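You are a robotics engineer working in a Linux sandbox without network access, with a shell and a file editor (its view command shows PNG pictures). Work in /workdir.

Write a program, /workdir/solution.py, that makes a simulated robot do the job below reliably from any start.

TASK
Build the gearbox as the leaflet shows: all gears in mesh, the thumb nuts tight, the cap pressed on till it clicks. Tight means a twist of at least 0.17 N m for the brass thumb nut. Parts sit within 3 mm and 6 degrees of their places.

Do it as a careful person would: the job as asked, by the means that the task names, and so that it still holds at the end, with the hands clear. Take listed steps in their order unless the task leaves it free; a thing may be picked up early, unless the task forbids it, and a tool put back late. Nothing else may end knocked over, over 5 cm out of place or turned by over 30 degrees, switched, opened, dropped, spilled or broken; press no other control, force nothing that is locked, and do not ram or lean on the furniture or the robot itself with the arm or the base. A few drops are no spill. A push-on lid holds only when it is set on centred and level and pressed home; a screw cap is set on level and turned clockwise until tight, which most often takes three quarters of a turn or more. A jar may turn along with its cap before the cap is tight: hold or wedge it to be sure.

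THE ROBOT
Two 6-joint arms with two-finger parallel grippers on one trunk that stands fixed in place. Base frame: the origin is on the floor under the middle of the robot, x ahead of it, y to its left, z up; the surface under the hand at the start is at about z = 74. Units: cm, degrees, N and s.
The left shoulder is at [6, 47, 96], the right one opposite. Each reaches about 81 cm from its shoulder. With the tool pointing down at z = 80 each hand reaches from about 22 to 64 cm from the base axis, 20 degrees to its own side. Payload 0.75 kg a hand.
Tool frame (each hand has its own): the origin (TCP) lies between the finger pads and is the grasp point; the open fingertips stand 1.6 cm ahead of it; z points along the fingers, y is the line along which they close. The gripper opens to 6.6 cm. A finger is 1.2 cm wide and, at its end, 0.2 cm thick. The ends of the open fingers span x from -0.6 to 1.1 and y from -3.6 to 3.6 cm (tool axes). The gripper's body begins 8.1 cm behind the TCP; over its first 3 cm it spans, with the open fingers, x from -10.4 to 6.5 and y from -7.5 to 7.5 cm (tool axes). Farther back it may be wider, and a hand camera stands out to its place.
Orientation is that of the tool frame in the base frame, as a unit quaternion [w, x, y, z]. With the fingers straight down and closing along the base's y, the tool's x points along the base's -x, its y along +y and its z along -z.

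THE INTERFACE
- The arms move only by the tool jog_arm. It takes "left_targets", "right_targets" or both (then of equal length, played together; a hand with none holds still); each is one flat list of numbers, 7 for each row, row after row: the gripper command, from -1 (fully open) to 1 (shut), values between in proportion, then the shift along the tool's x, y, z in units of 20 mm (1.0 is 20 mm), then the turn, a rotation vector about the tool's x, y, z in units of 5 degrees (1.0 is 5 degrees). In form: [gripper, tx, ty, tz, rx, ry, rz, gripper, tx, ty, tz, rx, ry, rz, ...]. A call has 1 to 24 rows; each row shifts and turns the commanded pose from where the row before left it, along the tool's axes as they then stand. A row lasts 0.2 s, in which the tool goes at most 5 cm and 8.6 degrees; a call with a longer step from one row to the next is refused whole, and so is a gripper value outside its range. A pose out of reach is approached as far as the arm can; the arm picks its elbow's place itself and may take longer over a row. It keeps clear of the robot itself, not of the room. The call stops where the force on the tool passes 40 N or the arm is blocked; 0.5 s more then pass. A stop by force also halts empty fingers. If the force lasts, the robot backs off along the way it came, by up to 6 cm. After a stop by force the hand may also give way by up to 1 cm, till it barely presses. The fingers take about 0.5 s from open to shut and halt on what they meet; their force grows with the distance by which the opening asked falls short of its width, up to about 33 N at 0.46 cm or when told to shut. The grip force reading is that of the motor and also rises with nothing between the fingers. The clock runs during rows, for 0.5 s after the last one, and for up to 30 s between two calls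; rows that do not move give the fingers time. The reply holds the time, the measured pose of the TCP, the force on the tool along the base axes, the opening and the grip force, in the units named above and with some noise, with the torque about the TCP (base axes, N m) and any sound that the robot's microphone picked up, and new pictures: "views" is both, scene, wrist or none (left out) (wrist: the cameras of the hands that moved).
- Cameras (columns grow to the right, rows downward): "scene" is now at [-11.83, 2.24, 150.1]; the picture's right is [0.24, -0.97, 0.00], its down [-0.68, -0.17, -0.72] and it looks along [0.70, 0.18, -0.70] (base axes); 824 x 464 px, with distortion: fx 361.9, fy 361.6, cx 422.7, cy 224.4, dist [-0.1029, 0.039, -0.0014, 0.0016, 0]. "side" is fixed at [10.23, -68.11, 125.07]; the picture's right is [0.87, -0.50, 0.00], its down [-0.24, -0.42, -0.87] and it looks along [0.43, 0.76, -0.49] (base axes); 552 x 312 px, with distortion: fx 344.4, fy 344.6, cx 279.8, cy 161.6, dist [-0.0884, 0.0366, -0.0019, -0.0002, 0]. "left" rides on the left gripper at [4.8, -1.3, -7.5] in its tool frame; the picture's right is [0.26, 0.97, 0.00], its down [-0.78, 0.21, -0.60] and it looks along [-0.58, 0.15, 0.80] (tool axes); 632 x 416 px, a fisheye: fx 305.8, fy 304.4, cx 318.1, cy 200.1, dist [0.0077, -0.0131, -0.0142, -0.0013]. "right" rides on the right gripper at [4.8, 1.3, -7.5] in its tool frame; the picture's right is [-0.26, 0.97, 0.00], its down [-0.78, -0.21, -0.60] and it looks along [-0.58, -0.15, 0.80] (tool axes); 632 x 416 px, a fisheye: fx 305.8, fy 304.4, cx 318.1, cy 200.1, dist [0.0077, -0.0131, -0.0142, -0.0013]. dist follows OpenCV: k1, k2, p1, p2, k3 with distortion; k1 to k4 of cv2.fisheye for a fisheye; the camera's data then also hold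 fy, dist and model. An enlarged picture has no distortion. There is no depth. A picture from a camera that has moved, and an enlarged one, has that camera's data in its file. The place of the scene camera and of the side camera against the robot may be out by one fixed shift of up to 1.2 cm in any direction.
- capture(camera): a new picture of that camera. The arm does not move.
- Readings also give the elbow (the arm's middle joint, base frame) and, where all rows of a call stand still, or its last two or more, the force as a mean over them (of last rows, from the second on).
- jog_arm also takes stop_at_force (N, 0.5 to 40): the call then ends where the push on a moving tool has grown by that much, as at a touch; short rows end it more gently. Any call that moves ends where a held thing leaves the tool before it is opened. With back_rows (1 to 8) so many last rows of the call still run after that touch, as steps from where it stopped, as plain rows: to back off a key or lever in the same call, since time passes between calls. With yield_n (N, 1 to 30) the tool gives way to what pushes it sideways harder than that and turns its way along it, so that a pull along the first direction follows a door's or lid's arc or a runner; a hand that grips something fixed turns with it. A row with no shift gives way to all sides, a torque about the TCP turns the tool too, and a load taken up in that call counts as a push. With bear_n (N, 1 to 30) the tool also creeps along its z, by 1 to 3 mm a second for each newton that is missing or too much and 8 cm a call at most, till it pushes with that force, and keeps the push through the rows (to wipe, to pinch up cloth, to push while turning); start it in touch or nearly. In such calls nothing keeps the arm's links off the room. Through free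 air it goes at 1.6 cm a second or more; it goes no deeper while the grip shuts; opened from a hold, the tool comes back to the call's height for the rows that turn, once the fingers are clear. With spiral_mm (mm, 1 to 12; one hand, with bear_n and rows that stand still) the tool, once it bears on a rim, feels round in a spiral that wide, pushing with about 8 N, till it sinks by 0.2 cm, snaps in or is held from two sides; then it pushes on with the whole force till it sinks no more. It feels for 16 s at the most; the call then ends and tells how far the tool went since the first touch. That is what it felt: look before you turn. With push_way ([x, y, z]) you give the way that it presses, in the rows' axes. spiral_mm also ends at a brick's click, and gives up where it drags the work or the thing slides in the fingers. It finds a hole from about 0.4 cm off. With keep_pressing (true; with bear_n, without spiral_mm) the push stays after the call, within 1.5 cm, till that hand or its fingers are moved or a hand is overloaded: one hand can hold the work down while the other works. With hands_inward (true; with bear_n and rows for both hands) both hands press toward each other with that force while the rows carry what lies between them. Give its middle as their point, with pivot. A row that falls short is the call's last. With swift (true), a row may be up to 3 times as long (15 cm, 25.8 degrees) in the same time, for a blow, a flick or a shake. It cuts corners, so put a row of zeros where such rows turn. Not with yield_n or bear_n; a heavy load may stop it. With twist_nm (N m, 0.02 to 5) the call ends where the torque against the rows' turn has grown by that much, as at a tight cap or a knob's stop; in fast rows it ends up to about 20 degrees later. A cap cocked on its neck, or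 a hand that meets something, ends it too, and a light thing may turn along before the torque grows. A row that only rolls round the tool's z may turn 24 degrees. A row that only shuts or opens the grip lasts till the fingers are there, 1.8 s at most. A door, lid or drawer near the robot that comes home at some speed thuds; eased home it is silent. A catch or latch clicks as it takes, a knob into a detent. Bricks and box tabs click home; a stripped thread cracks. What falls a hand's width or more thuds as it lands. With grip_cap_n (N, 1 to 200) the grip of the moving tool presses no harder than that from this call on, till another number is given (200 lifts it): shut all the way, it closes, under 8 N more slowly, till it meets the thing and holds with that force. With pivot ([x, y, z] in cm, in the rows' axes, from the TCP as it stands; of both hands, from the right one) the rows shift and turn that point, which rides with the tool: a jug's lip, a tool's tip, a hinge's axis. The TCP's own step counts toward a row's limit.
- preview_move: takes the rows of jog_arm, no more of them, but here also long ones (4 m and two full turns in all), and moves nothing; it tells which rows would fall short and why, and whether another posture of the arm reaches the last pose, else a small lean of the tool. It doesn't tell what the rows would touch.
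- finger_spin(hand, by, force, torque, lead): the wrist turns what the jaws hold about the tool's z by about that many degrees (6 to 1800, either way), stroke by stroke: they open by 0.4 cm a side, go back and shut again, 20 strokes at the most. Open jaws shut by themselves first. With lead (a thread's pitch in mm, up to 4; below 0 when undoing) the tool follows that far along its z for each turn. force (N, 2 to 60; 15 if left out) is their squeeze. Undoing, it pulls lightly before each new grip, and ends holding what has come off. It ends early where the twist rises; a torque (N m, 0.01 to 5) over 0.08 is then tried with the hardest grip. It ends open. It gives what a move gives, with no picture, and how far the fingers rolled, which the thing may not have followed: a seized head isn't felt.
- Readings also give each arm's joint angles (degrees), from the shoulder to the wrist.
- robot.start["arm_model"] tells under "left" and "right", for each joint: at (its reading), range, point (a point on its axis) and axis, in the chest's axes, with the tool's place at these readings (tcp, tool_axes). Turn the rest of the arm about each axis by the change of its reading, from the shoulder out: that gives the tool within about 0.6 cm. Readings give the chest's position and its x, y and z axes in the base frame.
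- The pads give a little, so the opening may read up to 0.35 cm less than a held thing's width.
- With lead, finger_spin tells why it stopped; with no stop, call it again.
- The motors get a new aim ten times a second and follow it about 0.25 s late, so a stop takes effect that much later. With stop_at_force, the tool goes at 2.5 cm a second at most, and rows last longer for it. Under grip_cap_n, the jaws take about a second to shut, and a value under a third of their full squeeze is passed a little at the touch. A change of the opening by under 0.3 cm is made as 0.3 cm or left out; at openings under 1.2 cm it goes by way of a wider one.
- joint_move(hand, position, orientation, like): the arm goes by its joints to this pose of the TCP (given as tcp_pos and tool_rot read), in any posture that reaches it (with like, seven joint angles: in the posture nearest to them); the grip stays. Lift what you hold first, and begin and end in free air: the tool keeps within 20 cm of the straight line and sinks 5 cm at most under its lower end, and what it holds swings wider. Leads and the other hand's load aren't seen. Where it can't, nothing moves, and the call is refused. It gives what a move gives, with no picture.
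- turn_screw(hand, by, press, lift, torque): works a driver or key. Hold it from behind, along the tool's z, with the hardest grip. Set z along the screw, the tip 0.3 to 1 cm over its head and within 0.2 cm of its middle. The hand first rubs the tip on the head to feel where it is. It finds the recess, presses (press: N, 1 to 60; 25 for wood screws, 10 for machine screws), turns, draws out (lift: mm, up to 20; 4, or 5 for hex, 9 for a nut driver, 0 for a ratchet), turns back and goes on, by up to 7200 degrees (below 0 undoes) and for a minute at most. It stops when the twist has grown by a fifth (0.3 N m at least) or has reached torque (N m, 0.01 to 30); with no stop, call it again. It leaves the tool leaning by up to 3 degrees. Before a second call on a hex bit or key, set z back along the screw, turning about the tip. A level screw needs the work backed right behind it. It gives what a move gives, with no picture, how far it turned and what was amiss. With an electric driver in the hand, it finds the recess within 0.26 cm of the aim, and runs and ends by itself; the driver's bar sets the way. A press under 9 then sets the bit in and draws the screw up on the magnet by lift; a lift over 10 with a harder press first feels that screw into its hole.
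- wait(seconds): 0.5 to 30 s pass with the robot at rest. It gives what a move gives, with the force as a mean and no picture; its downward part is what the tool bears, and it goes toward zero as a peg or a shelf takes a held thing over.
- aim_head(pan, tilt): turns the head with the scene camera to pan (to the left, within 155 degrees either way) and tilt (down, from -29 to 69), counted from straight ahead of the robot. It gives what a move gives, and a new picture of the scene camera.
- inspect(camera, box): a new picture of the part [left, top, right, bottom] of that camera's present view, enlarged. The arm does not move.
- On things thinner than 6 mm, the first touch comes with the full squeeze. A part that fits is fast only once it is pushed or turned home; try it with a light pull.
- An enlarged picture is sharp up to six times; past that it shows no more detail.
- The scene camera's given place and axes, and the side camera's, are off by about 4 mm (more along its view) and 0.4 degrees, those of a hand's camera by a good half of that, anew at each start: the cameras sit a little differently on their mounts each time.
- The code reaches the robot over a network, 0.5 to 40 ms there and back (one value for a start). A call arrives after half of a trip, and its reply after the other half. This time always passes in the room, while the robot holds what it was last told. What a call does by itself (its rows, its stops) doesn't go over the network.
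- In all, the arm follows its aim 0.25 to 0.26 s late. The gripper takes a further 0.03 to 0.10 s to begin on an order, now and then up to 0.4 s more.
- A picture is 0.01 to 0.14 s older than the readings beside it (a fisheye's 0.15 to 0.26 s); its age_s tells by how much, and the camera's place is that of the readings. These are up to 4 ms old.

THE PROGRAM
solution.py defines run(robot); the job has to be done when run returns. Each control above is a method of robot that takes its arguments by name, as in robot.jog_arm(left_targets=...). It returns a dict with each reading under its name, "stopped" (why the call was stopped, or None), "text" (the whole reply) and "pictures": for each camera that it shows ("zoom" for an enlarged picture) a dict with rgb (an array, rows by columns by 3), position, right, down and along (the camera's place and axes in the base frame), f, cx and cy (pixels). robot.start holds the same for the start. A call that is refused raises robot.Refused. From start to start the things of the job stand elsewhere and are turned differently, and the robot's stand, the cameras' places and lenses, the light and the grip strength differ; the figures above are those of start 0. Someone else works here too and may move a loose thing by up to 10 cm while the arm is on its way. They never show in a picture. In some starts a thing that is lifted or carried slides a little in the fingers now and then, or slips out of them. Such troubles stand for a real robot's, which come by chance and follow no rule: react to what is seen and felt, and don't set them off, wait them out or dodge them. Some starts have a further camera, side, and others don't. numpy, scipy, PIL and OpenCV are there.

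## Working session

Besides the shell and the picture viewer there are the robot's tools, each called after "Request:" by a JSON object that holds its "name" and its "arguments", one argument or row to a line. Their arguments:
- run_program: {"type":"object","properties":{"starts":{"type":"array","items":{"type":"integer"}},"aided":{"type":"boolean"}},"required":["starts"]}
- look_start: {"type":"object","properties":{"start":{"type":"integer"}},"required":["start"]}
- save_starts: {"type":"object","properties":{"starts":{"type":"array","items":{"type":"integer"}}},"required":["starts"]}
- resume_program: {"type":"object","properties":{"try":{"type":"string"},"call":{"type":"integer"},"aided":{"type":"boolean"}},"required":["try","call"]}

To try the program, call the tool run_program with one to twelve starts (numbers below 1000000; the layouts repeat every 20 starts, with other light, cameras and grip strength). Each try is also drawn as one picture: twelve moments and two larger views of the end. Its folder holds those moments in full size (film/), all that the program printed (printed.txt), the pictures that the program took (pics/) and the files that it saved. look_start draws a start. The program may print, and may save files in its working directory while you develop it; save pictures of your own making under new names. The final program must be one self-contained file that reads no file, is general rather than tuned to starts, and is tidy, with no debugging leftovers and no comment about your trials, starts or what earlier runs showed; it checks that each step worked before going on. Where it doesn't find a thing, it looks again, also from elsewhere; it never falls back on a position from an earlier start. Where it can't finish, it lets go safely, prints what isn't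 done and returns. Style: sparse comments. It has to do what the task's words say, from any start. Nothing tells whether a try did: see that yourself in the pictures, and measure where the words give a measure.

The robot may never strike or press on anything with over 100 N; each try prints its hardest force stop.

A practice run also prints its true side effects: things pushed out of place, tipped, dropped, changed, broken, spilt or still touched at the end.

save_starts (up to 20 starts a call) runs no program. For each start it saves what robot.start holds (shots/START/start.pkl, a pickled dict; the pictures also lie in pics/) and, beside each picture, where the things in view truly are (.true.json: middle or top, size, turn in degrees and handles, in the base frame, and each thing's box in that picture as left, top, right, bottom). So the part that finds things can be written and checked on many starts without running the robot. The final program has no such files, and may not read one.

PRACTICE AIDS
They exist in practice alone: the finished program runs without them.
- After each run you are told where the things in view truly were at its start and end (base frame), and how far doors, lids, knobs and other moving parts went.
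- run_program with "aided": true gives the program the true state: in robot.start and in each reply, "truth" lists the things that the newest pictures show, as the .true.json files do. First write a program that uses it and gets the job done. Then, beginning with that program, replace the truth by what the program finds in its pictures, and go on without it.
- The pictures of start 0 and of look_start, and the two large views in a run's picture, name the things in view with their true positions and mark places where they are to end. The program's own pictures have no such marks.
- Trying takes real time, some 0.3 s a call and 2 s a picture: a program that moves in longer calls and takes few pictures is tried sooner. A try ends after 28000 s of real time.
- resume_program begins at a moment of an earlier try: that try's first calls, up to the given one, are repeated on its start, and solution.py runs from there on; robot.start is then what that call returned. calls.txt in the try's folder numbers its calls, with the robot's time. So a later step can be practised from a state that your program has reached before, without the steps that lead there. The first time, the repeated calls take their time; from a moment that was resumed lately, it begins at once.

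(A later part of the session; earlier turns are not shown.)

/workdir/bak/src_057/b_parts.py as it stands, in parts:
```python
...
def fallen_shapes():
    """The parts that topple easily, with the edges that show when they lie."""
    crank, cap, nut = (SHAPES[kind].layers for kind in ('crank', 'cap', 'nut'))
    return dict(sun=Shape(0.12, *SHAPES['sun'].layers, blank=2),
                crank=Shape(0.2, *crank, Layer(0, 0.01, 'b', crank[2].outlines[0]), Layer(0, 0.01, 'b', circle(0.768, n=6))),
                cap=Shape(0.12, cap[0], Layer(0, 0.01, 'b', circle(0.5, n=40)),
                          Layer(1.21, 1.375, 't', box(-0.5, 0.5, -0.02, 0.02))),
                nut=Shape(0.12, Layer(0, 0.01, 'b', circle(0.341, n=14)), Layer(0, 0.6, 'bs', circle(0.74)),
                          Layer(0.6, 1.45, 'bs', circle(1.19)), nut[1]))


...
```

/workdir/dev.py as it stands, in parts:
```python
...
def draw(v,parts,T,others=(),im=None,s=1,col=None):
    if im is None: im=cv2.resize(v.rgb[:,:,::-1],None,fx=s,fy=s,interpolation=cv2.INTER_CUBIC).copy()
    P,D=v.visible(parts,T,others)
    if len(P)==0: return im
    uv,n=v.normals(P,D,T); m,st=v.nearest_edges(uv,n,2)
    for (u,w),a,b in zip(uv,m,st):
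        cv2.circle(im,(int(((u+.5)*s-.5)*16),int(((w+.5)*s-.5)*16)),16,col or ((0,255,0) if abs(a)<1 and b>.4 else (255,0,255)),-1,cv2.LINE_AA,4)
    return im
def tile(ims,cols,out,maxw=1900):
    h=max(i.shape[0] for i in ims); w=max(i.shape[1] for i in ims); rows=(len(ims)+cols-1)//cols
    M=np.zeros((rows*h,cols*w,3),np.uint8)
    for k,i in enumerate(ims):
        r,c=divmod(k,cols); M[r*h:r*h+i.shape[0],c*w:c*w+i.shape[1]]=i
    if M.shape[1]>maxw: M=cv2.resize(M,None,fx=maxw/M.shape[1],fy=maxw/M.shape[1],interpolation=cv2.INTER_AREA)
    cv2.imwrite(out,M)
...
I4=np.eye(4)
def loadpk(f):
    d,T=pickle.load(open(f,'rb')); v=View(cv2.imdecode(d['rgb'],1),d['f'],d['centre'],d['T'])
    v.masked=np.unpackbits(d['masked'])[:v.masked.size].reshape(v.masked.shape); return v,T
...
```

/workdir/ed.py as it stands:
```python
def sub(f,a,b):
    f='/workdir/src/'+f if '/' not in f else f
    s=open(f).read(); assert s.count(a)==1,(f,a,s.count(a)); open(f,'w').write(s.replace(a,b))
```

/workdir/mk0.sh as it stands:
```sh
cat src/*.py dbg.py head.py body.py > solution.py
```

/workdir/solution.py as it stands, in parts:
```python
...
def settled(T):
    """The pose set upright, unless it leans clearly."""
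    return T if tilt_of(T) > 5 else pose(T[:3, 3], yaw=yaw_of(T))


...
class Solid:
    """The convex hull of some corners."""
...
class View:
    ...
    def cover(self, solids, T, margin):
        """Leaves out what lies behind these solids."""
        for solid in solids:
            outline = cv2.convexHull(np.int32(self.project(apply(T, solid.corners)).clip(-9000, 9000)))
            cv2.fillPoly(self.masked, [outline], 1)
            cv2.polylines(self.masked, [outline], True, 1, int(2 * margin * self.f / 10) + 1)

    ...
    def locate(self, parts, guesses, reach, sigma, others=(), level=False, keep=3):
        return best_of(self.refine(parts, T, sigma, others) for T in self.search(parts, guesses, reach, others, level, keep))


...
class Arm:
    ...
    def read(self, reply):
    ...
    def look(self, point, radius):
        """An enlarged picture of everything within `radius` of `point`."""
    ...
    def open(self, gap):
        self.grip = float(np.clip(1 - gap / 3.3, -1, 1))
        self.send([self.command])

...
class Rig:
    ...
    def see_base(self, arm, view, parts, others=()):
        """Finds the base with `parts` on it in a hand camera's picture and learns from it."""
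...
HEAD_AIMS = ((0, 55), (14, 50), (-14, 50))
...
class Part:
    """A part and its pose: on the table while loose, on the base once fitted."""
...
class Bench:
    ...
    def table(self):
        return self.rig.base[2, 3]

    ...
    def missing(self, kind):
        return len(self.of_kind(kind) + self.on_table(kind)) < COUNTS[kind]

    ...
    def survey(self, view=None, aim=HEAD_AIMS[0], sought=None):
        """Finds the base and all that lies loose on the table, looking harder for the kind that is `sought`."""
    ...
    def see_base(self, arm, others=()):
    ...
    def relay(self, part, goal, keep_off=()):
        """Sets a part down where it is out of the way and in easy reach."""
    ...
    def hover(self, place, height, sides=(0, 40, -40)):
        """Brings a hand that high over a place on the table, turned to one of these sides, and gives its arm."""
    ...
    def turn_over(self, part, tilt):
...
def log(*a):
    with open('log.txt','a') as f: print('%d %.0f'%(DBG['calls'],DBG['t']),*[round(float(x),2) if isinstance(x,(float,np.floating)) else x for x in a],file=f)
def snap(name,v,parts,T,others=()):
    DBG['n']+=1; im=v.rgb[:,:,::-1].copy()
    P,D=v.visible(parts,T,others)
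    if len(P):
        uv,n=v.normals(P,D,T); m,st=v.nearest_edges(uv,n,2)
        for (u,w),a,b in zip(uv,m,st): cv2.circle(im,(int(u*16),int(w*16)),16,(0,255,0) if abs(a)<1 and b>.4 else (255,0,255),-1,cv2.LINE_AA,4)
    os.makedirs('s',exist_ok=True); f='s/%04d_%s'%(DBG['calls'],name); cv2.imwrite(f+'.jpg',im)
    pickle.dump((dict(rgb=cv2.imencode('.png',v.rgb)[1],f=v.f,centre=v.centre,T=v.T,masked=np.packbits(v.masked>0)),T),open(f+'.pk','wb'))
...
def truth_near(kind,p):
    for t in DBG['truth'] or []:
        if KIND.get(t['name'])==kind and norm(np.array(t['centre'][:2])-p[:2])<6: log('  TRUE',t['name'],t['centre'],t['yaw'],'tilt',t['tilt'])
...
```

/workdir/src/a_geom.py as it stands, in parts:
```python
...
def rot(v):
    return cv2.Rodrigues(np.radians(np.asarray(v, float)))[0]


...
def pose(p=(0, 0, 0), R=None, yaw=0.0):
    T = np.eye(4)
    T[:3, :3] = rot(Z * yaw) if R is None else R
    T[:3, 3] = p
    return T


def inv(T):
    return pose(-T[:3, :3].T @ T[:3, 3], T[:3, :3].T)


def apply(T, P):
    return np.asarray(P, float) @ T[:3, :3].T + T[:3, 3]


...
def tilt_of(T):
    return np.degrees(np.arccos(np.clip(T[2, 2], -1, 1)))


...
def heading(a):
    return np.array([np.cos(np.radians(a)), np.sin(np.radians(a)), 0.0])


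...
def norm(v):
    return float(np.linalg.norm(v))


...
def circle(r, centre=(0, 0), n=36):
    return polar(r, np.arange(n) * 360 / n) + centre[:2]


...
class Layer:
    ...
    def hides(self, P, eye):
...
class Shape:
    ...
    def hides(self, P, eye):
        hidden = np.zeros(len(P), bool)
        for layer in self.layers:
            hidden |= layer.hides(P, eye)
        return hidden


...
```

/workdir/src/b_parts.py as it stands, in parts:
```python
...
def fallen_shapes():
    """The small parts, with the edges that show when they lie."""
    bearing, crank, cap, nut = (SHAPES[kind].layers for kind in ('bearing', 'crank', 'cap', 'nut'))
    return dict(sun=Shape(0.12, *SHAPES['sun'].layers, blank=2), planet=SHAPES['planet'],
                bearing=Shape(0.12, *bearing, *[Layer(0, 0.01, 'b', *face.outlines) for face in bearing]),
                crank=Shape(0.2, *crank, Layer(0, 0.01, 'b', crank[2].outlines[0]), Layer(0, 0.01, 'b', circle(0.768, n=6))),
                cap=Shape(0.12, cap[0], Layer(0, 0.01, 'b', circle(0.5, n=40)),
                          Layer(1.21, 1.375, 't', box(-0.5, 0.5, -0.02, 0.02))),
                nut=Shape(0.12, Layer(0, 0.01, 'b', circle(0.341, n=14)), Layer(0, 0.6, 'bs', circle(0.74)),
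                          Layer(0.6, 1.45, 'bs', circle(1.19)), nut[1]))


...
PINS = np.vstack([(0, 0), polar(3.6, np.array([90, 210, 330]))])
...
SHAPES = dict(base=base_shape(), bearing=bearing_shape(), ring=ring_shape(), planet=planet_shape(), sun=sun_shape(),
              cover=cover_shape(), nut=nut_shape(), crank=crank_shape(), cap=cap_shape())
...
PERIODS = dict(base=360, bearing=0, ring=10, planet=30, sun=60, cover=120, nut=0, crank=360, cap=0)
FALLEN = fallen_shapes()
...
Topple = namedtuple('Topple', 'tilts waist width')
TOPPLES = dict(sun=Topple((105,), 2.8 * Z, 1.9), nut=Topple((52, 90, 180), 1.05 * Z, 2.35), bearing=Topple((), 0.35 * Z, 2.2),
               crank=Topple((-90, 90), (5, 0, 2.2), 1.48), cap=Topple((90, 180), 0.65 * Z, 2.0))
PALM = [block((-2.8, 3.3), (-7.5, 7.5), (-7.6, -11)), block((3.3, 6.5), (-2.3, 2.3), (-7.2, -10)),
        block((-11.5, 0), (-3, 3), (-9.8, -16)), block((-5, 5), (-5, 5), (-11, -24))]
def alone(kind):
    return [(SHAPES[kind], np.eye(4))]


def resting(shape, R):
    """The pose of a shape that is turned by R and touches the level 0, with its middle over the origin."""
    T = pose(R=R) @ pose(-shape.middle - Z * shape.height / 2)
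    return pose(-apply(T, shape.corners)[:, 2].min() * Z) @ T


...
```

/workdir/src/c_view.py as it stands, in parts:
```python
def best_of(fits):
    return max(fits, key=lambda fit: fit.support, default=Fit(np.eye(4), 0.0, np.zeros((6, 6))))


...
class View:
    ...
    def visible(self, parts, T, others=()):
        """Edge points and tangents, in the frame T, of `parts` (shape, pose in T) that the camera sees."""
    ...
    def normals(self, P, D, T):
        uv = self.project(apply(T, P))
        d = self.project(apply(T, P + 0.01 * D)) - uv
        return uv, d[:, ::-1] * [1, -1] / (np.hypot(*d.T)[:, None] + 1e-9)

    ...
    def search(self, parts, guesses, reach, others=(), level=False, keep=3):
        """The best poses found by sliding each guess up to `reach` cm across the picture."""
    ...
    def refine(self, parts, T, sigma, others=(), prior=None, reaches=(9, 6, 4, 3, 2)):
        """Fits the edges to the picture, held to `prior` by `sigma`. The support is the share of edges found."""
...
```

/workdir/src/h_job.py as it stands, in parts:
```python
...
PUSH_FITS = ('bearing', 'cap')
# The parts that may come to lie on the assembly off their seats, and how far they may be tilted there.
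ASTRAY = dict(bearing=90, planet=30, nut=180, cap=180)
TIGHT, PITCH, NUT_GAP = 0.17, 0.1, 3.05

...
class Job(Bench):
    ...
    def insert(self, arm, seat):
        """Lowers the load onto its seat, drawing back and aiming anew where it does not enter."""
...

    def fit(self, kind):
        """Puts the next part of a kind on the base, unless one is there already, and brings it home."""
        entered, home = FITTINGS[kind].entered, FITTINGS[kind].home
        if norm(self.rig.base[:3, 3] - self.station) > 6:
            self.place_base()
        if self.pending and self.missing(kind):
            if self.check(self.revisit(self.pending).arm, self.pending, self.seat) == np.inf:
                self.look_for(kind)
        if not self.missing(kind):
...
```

View /workdir/v/a1.png

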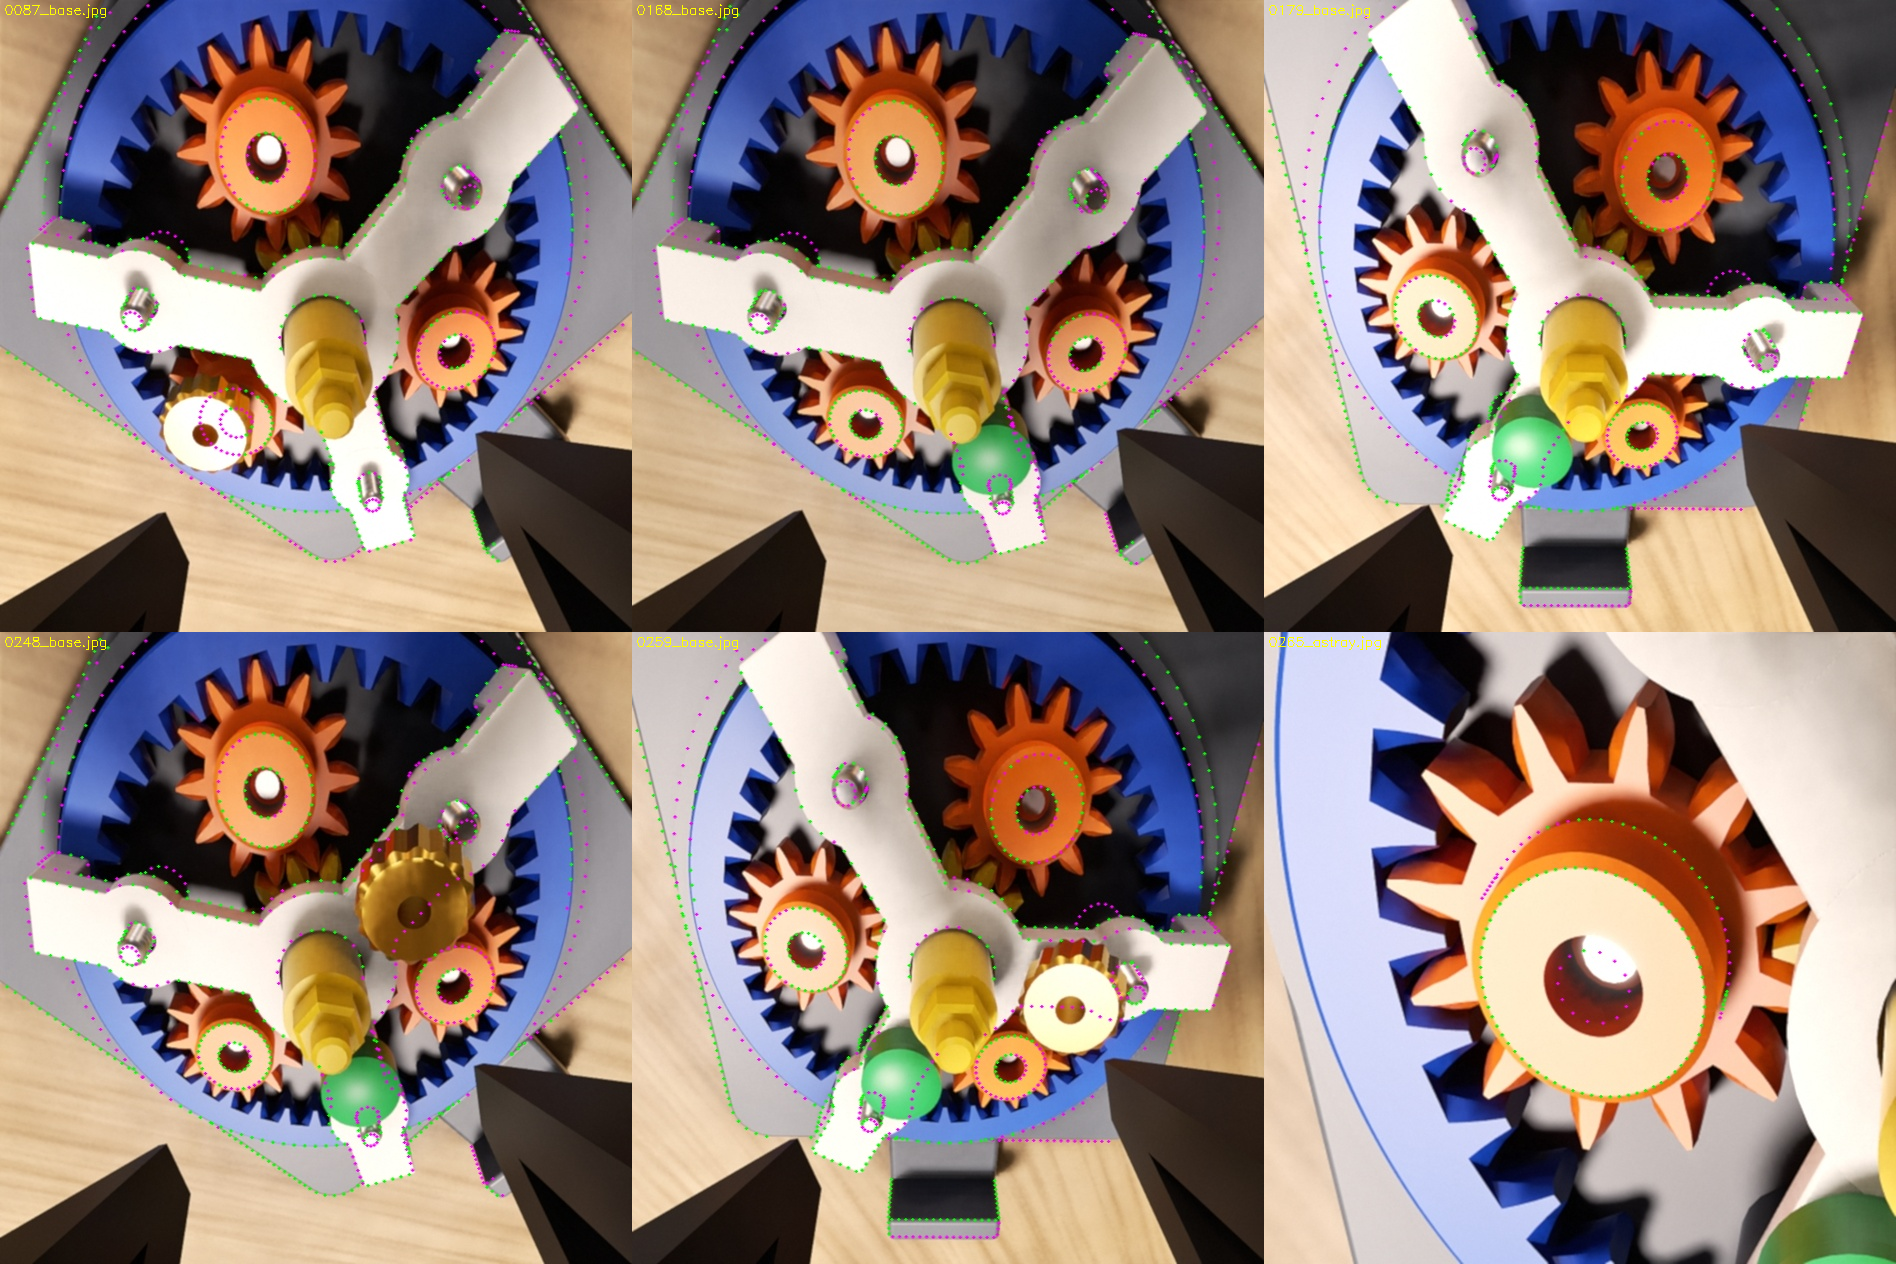

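```bash
cd /workdir; cat > t_ast.py <<'EOF'
from dev import *
def assembly(steps):
    A=alone('base')
    if steps==3: return A+[(SHAPES['bearing'],pose(np.r_[p,1.33])) for p in PINS[1:]]
    A+=[(SHAPES['bearing'],pose(np.r_[p,1.33])) for p in PINS]+[(SHAPES['ring'],pose(1.2*Z,yaw=74+116))]
    A+=[(SHAPES['planet'],pose(np.r_[p,1.3],yaw=y+116)) for p,y in zip(PINS[1:],(-100,-42,49))]+[(SHAPES['sun'],pose(1.3*Z,yaw=65+116)),(SHAPES['cover'],pose(2.5*Z,yaw=30))]
    return A
def suspects(view,base,A,kind):
    shape=FALLEN[kind]; parts=[(shape,I4)]; others=[(s,base@T) for s,T in A]; height=max(T[2,3]+s.height for s,T in A)
    leans = [rot(tilt * heading(a)) for tilt in range(0, ASTRAY[kind] + 1, 15) for a in range(0, 360 if tilt % 180 else 1, 20)]
    rests = [resting(shape, R @ rot(a * Z)) for R in leans for a in range(0, PERIODS[kind] or 1, 8)]
    def free(T):
        m=apply(T,[Z*shape.height/2])
        return not any(s.hides(apply(inv(S),m),apply(inv(S),view.T[:3,3]))[0] for s,S in others)
    fits=[]
    P,D=view.visible(A,base); uv,n=view.normals(P,D,base)
    for place in apply(base, np.c_[np.vstack([(0, 0), circle(4.2, n=6)]), np.zeros(7)]):
        guesses = [pose(place + level * Z) @ T for level in np.arange(1.2, height - 2, 1.5) for T in rests]
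        found=[T for T in view.search(parts,guesses,2.4,level=True,keep=KEEP) if free(T)][:10]
        f=[view.refine(parts,T,[0.5,0.5,0.6,8,8,6],others) for T in found]
        fits.append(best_of(x for x in f if free(x.T)))
    return sorted(fits,key=lambda f:-f.support)
KEEP=200
ims=[]
for f,kind,steps,true in [('070_start227/s/0087','nut',10,[39.2,-3.5,78.4]),('070_start227/s/0098','nut',10,[39.2,-3.5,78.4]),('070_start227/s/0168','cap',10,[38.4,.4,79.4]),('070_start227/s/0179','cap',10,[38.4,.4,79.4]),('070_start227/s/0196','cap',10,[38.4,.4,79.4]),('070_start227/s/0248','nut',10,[33.8,0,79.6]),('070_start227/s/0259','nut',10,[33.8,0,79.6]),('068_start233/s/0099','bearing',3,[40.5,-.3,76.4])]:
    v,base=loadpk('runs/'+f+'_base.pk'); t0=time.time(); A=assembly(steps)
    fits=suspects(v,base,A,kind)
    print(f,kind,round(time.time()-t0),[(round(float(x.support),2),round(norm(apply(x.T,Z*FALLEN[kind].height/2)-true),1),round(tilt_of(x.T))) for x in fits])
    im=None
    for x in fits[:4]: im=draw(v,[(FALLEN[kind],I4)],x.T,im=im)
    ims.append(im)
tile(ims,4,'v/a2.png')
EOF
python3 t_ast.py
```

```text
070_start227/s/0087 nut 11 [(0.72, 0.1, 1), (0.49, 2.7, 76), (0.45, 6.2, 13), (0.44, 4.2, 105), (0.44, 6.0, 17), (0.39, 6.8, 31), (0.38, 6.6, 14)]
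070_start227/s/0098 nut 11 [(0.73, 0.2, 1), (0.54, 6.0, 16), (0.5, 6.0, 12), (0.49, 6.3, 12), (0.48, 6.7, 57), (0.41, 5.8, 165), (0.41, 2.7, 73)]
070_start227/s/0168 cap 9 [(0.61, 5.5, 101), (0.49, 7.1, 107), (0.47, 3.5, 29), (0.43, 3.4, 31), (0.4, 3.7, 149), (0.39, 3.7, 7), (0.34, 3.1, 72)]
070_start227/s/0179 cap 9 [(0.49, 6.5, 14), (0.46, 3.4, 30), (0.43, 5.6, 74), (0.42, 3.5, 135), (0.4, 2.9, 168), (0.39, 6.5, 152), (0.38, 3.2, 148)]
070_start227/s/0196 cap 9 [(0.55, 5.3, 107), (0.54, 4.4, 52), (0.47, 3.7, 11), (0.45, 3.3, 8), (0.43, 3.7, 150), (0.41, 2.2, 93), (0.32, 5.9, 100)]
070_start227/s/0248 nut 11 [(0.49, 3.6, 23), (0.46, 3.8, 24), (0.45, 5.9, 14), (0.43, 3.8, 48), (0.43, 5.9, 12), (0.38, 6.2, 13), (0.38, 2.0, 28)]
070_start227/s/0259 nut 11 [(0.5, 3.8, 15), (0.44, 4.0, 11), (0.44, 0.6, 27), (0.44, 4.8, 10), (0.42, 6.5, 43), (0.39, 4.1, 15), (0.39, 6.1, 133)]
068_start233/s/0099 bearing 5 [(0.66, 0.1, 59), (0.58, 3.5, 90), (0.5, 2.8, 1), (0.44, 5.8, 62), (0.43, 2.9, 46), (0.32, 3.4, 42), (0.27, 4.6, 45)]
```

View /workdir/v/a2.png

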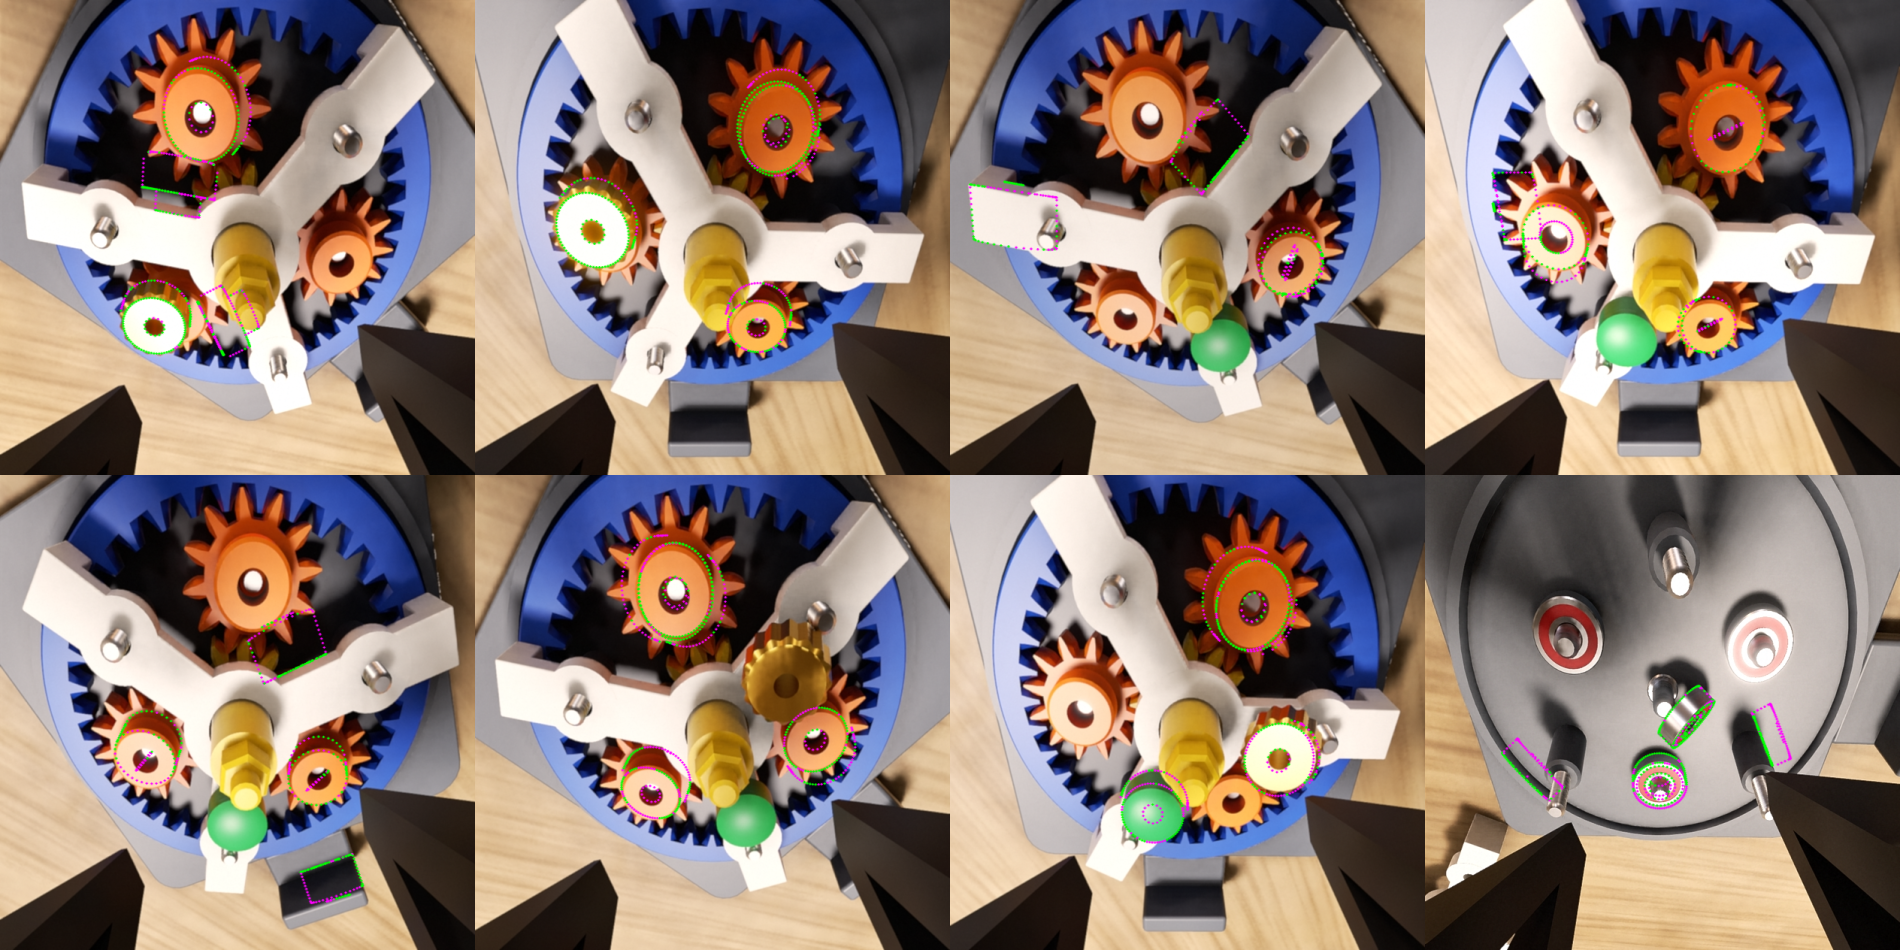

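```bash
cd /workdir; cat > /tmp/e5.py <<'EOF'
import sys,re; sys.path.insert(0,'/workdir')
from ed import sub
sub('h_job.py','''# The parts that may come to lie on the assembly off their seats, and how far they may be tilted there.
ASTRAY = dict(bearing=90, planet=30, nut=180, cap=180)
''','')
sub('b_parts.py',''', blank=2), planet=SHAPES['planet'],''',''', blank=2),''')
sub('b_parts.py','''"""The small parts, with the edges''','''"""The parts that topple easily, with the edges''')
sub('b_parts.py','''nut=Topple((52, 90, 180), 1.05 * Z, 2.35), bearing=Topple((), 0.35 * Z, 2.2),
               crank=Topple((-90, 90), (5, 0, 2.2), 1.48), cap=Topple((90, 180), 0.65 * Z, 2.0))''','''nut=Topple((52, 90, 180), 1.05 * Z, 2.35),
               crank=Topple((-90, 90), (5, 0, 2.2), 1.48), cap=Topple((90, 180), 0.65 * Z, 2.0),
               bearing=Topple((), 0.35 * Z, 2.2))''')
s=open('/workdir/src/h_job.py').read()
a=s.index('    def suspects'); b=s.index('    def fit(self, kind)')
s=s[:a]+'''    def stray_fit(self, view, guesses, reach, level):
        """Fits a bearing other than those on the pins to a picture."""
        shape = FALLEN['bearing']
        view.cover([Solid(apply(part.T, shape.corners)) for part in self.fitted], self.rig.base, 0.05)
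        fit = view.locate([(shape, np.eye(4))], guesses, reach, [0.4, 0.4, 0.5, 6, 6, 0.01], level=level, keep=10)
        log(' stray', level, fit.support, apply(fit.T, 0.35 * Z), tilt_of(fit.T))  #dbg
        snap('stray', view, [(shape, np.eye(4))], fit.T)  #dbg
        return fit

    def stray_bearing(self):
        """A bearing that is seen from two sides to lie on the base off its pin, or None."""
        leans = [rot(tilt * heading(a)) for tilt in range(0, 91, 15) for a in range(0, 360 if tilt else 1, 20)]
        rests = [pose(level * Z) @ resting(FALLEN['bearing'], R) for level in (1.2, 2) for R in leans]
        swings = [pose(R=rot(swing)) for swing in product(*[(-8, -4, 0, 4, 8)] * 2, [0])]
        places, suspects = np.c_[np.vstack([(0, 0), circle(4.2, n=6)]), np.zeros(7)], []
        for side in (-50, 50, 0, -50):
            arm = self.hover(self.rig.base[:3, 3], 9, (side, side / 2))
            view = self.see_base(arm)
            fit = best_of(self.stray_fit(arm.look(T[:3, 3], 2.6), [T @ swing for swing in swings], 0.6, False)
                          for T in suspects)
            truth_near('bearing', self.rig.base[:2, 3])  #dbg
            if fit.support > 0.45 and min(norm(apply(inv(self.rig.base), fit.T[:3, 3])[:2] - p) for p in PINS) > 0.5:
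                return Part('bearing', settled(fit.T))
            fits = [self.stray_fit(view, [pose(p) @ T for T in rests], 2.4, True) for p in apply(self.rig.base, places)]
            suspects = [fit.T for fit in fits if fit.support > 0.45]

    def look_for(self, kind):
        """Seeks a missing part from other sides; a bearing that lies loose on the base is put back on the table."""
        for sought, aim in product((None, kind), HEAD_AIMS):
            if self.missing(kind):
                self.survey(aim=aim, sought=sought)
        part = kind == 'bearing' and self.missing(kind) and self.stray_bearing()
        if part:
            print('a bearing lies loose on the base')
            self.loose.append(part)
            if tilt_of(part.T) < 12:
                self.relay(part, self.rig.base[:3, 3])
            else:
                self.turn_over(part, tilt_of(part.T))
            self.survey()

'''+s[b:]
open('/workdir/src/h_job.py','w').write(s)
EOF
python3 /tmp/e5.py; cp body_233.py body.py; sh mk0.sh; python3 -m py_compile solution.py; tail -3 runs/061_start233/calls.txt
```

```text
670 728.1 s jog_arm
671 732.7 s jog_arm
672 733.4 s joint_move
```

Request:
{"name": "resume_program", "arguments": {
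  "try": "061_start233",
  "call": 672,
  "aided": true
}}

```text
start 233: the program ran to its end; ended at 887 s after 141 calls; force stops 0; side effects: gb bearing1 is still touched; picture: runs/071_start233/film.png
truly, at the start (base frame, cm): gearbox base middle [53.1, 8.0, 76.9], turned -81.0 degrees; skate bearing middle [29.3, -3.8, 75.5], turned -90.0 degrees; skate bearing middle [29.3, -9.2, 75.5], turned -90.0 degrees; skate bearing middle [29.2, -14.6, 75.5], turned -90.0 degrees; skate bearing middle [29.2, -20.0, 75.5], turned -90.0 degrees; ring gear middle [52.8, 25.9, 74.6], turned -89.0 degrees; planet gear middle [31.8, 31.2, 75.1], turned -86.0 degrees; planet gear middle [54.9, 37.2, 75.1], turned -22.0 degrees; planet gear middle [32.5, 23.3, 75.1], turned 107.0 degrees; sun gear middle [42.2, 28.9, 77.6], turned -82.0 degrees; three-armed cover middle [55.0, -12.1, 75.1], turned 10.0 degrees; hand crank middle [33.5, 13.7, 75.7], turned -73.0 degrees; brass thumb nut middle [36.5, -1.6, 74.8], turned -99.0 degrees; brass thumb nut middle [44.4, -20.5, 74.8], turned -172.0 degrees; brass thumb nut middle [37.3, -7.9, 74.8], turned 51.0 degrees; shaft cap middle [39.4, 12.0, 74.7], turned -112.0 degrees
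truly, at the end (base frame, cm): gearbox base middle [40.1, 0.9, 76.9], turned -79.0 degrees; skate bearing middle [39.2, -3.9, 75.7], turned -140.0 degrees; skate bearing middle [38.0, 2.3, 75.7], turned -94.0 degrees; skate bearing middle [43.9, 0.2, 75.7], turned -95.0 degrees; skate bearing middle [40.1, 1.3, 75.5], turned -155.0 degrees; ring gear middle [52.8, 25.9, 74.6], turned -89.0 degrees; planet gear middle [31.8, 31.2, 75.1], turned -86.0 degrees; planet gear middle [54.9, 37.2, 75.1], turned -22.0 degrees; planet gear middle [32.5, 23.3, 75.1], turned 107.0 degrees; sun gear middle [42.2, 28.9, 77.6], turned -82.0 degrees; three-armed cover middle [55.0, -12.1, 75.1], turned 10.0 degrees; hand crank middle [33.5, 13.7, 75.7], turned -73.0 degrees; brass thumb nut middle [41.8, -13.2, 74.8], turned -117.0 degrees; brass thumb nut middle [44.4, -20.5, 74.8], turned -172.0 degrees; brass thumb nut middle [36.7, -17.3, 74.8], turned 52.0 degrees; shaft cap middle [40.1, 17.6, 74.7], turned -126.0 degrees
a bearing lies loose on the base
CRASH an.hand, width, np.clip(part.shape.layers[0].z1 + 0.5, 1.2, 1.9))
    ~~~~~~~~~^^^^^^^^^^^^^^^^^^^^^^^^^^^^^^^^^^^^^^^^^^^^^^^^^^^^^^^^^^^^^^^^^^^^^^^^^^^^^^^^^^
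  File "solution.py", line 1348, in take
    raise Setback('the fingers do not get down')
<run_path>.Setback: the fingers do not get down
```

```bash
cd /workdir; ls; cat body.py; tail -40 runs/071_start233/log.txt; ls runs/071_start233 runs/071_start233/s | head -80
```

```text
__pycache__
arm0.py
bak
body.py
body1.py
body_233.py
body_drop.py
body_ease.py
body_fresh.py
data
dbg.py
dev.py
ed.py
head.py
kin.py
lg.sh
lint.py
mk0.sh
mkfinal.sh
mon.txt
mont.py
pano.py
pics
runs
shapes_p.py
shots
solution.py
src
st1.py
st10.py
st11.py
st2.py
st3.py
st4.py
st5.py
st6.py
st7.py
st8.py
st9.py
start0
t1.py
t10.py
t11.py
t12.py
t13.py
t14.py
t15.py
t16.py
t17.py
t18.py
t19.py
t2.py
t20.py
t21.py
t22.py
t23.py
t24.py
t25.py
t26.py
t27.py
t3.py
t30.py
t31.py
t32.py
t33.py
t4.py
t5.py
t6.py
t7.py
t8.py
t9.py
t_all.py
t_all2.py
t_ast.py
t_cap.py
t_det.py
t_fall.py
t_leaf.py
t_nut.py
t_old.py
t_pano.py
t_seek.py
v
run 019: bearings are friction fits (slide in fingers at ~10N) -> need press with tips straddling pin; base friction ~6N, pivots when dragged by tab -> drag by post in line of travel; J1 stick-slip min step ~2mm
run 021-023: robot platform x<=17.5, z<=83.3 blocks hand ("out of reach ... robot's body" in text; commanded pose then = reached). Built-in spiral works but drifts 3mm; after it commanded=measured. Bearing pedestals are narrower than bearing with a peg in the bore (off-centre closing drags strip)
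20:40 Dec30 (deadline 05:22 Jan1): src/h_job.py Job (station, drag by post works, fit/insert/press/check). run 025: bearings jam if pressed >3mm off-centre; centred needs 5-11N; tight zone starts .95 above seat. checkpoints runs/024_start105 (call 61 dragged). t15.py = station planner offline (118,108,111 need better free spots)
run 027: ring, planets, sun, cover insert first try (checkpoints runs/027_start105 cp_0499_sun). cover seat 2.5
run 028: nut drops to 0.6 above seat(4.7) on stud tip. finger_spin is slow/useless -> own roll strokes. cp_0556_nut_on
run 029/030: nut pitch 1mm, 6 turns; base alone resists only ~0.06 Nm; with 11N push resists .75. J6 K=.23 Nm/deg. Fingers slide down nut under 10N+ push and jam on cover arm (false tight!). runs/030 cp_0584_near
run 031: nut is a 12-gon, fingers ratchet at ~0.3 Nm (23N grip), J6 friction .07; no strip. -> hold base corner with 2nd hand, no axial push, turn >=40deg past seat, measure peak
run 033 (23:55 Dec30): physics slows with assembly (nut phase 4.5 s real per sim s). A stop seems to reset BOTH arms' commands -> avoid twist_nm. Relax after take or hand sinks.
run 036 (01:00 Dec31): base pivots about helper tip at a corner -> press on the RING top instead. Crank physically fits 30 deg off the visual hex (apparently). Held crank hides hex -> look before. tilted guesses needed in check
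01:45 Dec31: implemented run_down due/slow rows, snap, home thresholds; first full runs 038+ (mon.txt = load monitor)
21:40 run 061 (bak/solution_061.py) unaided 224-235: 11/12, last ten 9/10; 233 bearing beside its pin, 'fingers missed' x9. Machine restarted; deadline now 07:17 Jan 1
22:25 looking into 233 via resume (solution.py temporarily a probe; restore with cp bak/solution_061.py solution.py)
23:00 added threaded() look before release, find_astray/look_for (works on 233 state, run 068), leaflet 2 thresholds
def run(robot):
    st0=pickle.load(open('/workdir/shots/233/start.pkl','rb'))
    robot=Spy(robot); st=dict(robot.start); st['arm_model']=st0['arm_model']; st['chest position']=st0['chest position']
    st['pictures']={s:robot.capture(camera=s)['pictures'][s] for s in ('left','right')}; robot.start=st
    job=Job(robot); job.fitted=[Part('bearing',pose(np.r_[p,1.33])) for p in PINS[1:]]
    try:
        job.attempt(job.start); job.station=job.rig.base[:3,3]
        job.seat=pose((0,0,1.33)); job.pending=Part('bearing',pose((0,0,2.3)))
        job.fit("bearing"); job.withdraw()
    except Exception:
        import traceback; log('CRASH',traceback.format_exc()); print('CRASH',traceback.format_exc()[-300:])
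111 861  travel left [40.77  1.99 81.38] level 82.4
114 867  spot bearing 0.58 [-0.09 -0.17  0.14 -0.02 -0.02 -0.18]
115 868    line [-1.41  2.37] 12.8
116 869    line [-1.53  2.92] 10.2
117 869    line [-0.74  2.1 ] 5.0
118 870    line [-0.38  1.65] 5.1
119 871    line [-0.08  1.36] 5.2
120 872    line [0.71 0.25] 5.1
125 875  dip [-0.11 -0.39  4.82]
127 877    line [1.53 1.78] 17.1
128 877    line [1.52 2.2 ] 16.9
129 878    line [1.63 2.35] 16.9
130 879    line [1.22 2.26] 16.7
131 880    line [0.95 1.91] 16.6
132 880    line [-3.77 -1.49] 14.9
133 881    line [-3.33 -2.15] 11.5
134 882    line [-1.95 -1.11] 9.0
135 882    line [-1.47 -1.1 ] 7.0
136 883    line [-0.03 -0.07] 6.9
141 887  dip [ 1.69 -0.39  4.09]
141 887 CRASH Traceback (most recent call last):
  File "solution.py", line 2274, in run
    job.fit("bearing"); job.withdraw()
    ~~~~~~~^^^^^^^^^^^
  File "solution.py", line 2074, in fit
    self.look_for(kind)
    ~~~~~~~~~~~~~^^^^^^
  File "solution.py", line 2062, in look_for
    self.relay(part, self.rig.base[:3, 3])
    ~~~~~~~~~~^^^^^^^^^^^^^^^^^^^^^^^^^^^^
  File "solution.py", line 1448, in relay
    self.pick(part, plan)
    ~~~~~~~~~^^^^^^^^^^^^
  File "solution.py", line 1362, in pick
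    self.take(arm, part.T @ plan.hand, width, np.clip(part.shape.layers[0].z1 + 0.5, 1.2, 1.9))
    ~~~~~~~~~^^^^^^^^^^^^^^^^^^^^^^^^^^^^^^^^^^^^^^^^^^^^^^^^^^^^^^^^^^^^^^^^^^^^^^^^^^^^^^^^^^
  File "solution.py", line 1348, in take
    raise Setback('the fingers do not get down')
<run_path>.Setback: the fingers do not get down

runs/071_start233:
calls.txt
film
film.png
log.txt
pics
printed.txt
s
solution.py

runs/071_start233/s:
0053_base.jpg
0053_base.pk
0053_mbearing.jpg
0053_mbearing.pk
0099_base.jpg
0099_base.pk
0099_stray.jpg
0099_stray.pk
0102_base.jpg
0102_base.pk
0104_stray.jpg
0104_stray.pk
0106_stray.jpg
0106_stray.pk
0108_stray.jpg
0108_stray.pk
0110_stray.jpg
0110_stray.pk
0114_spot.jpg
0114_spot.pk
```

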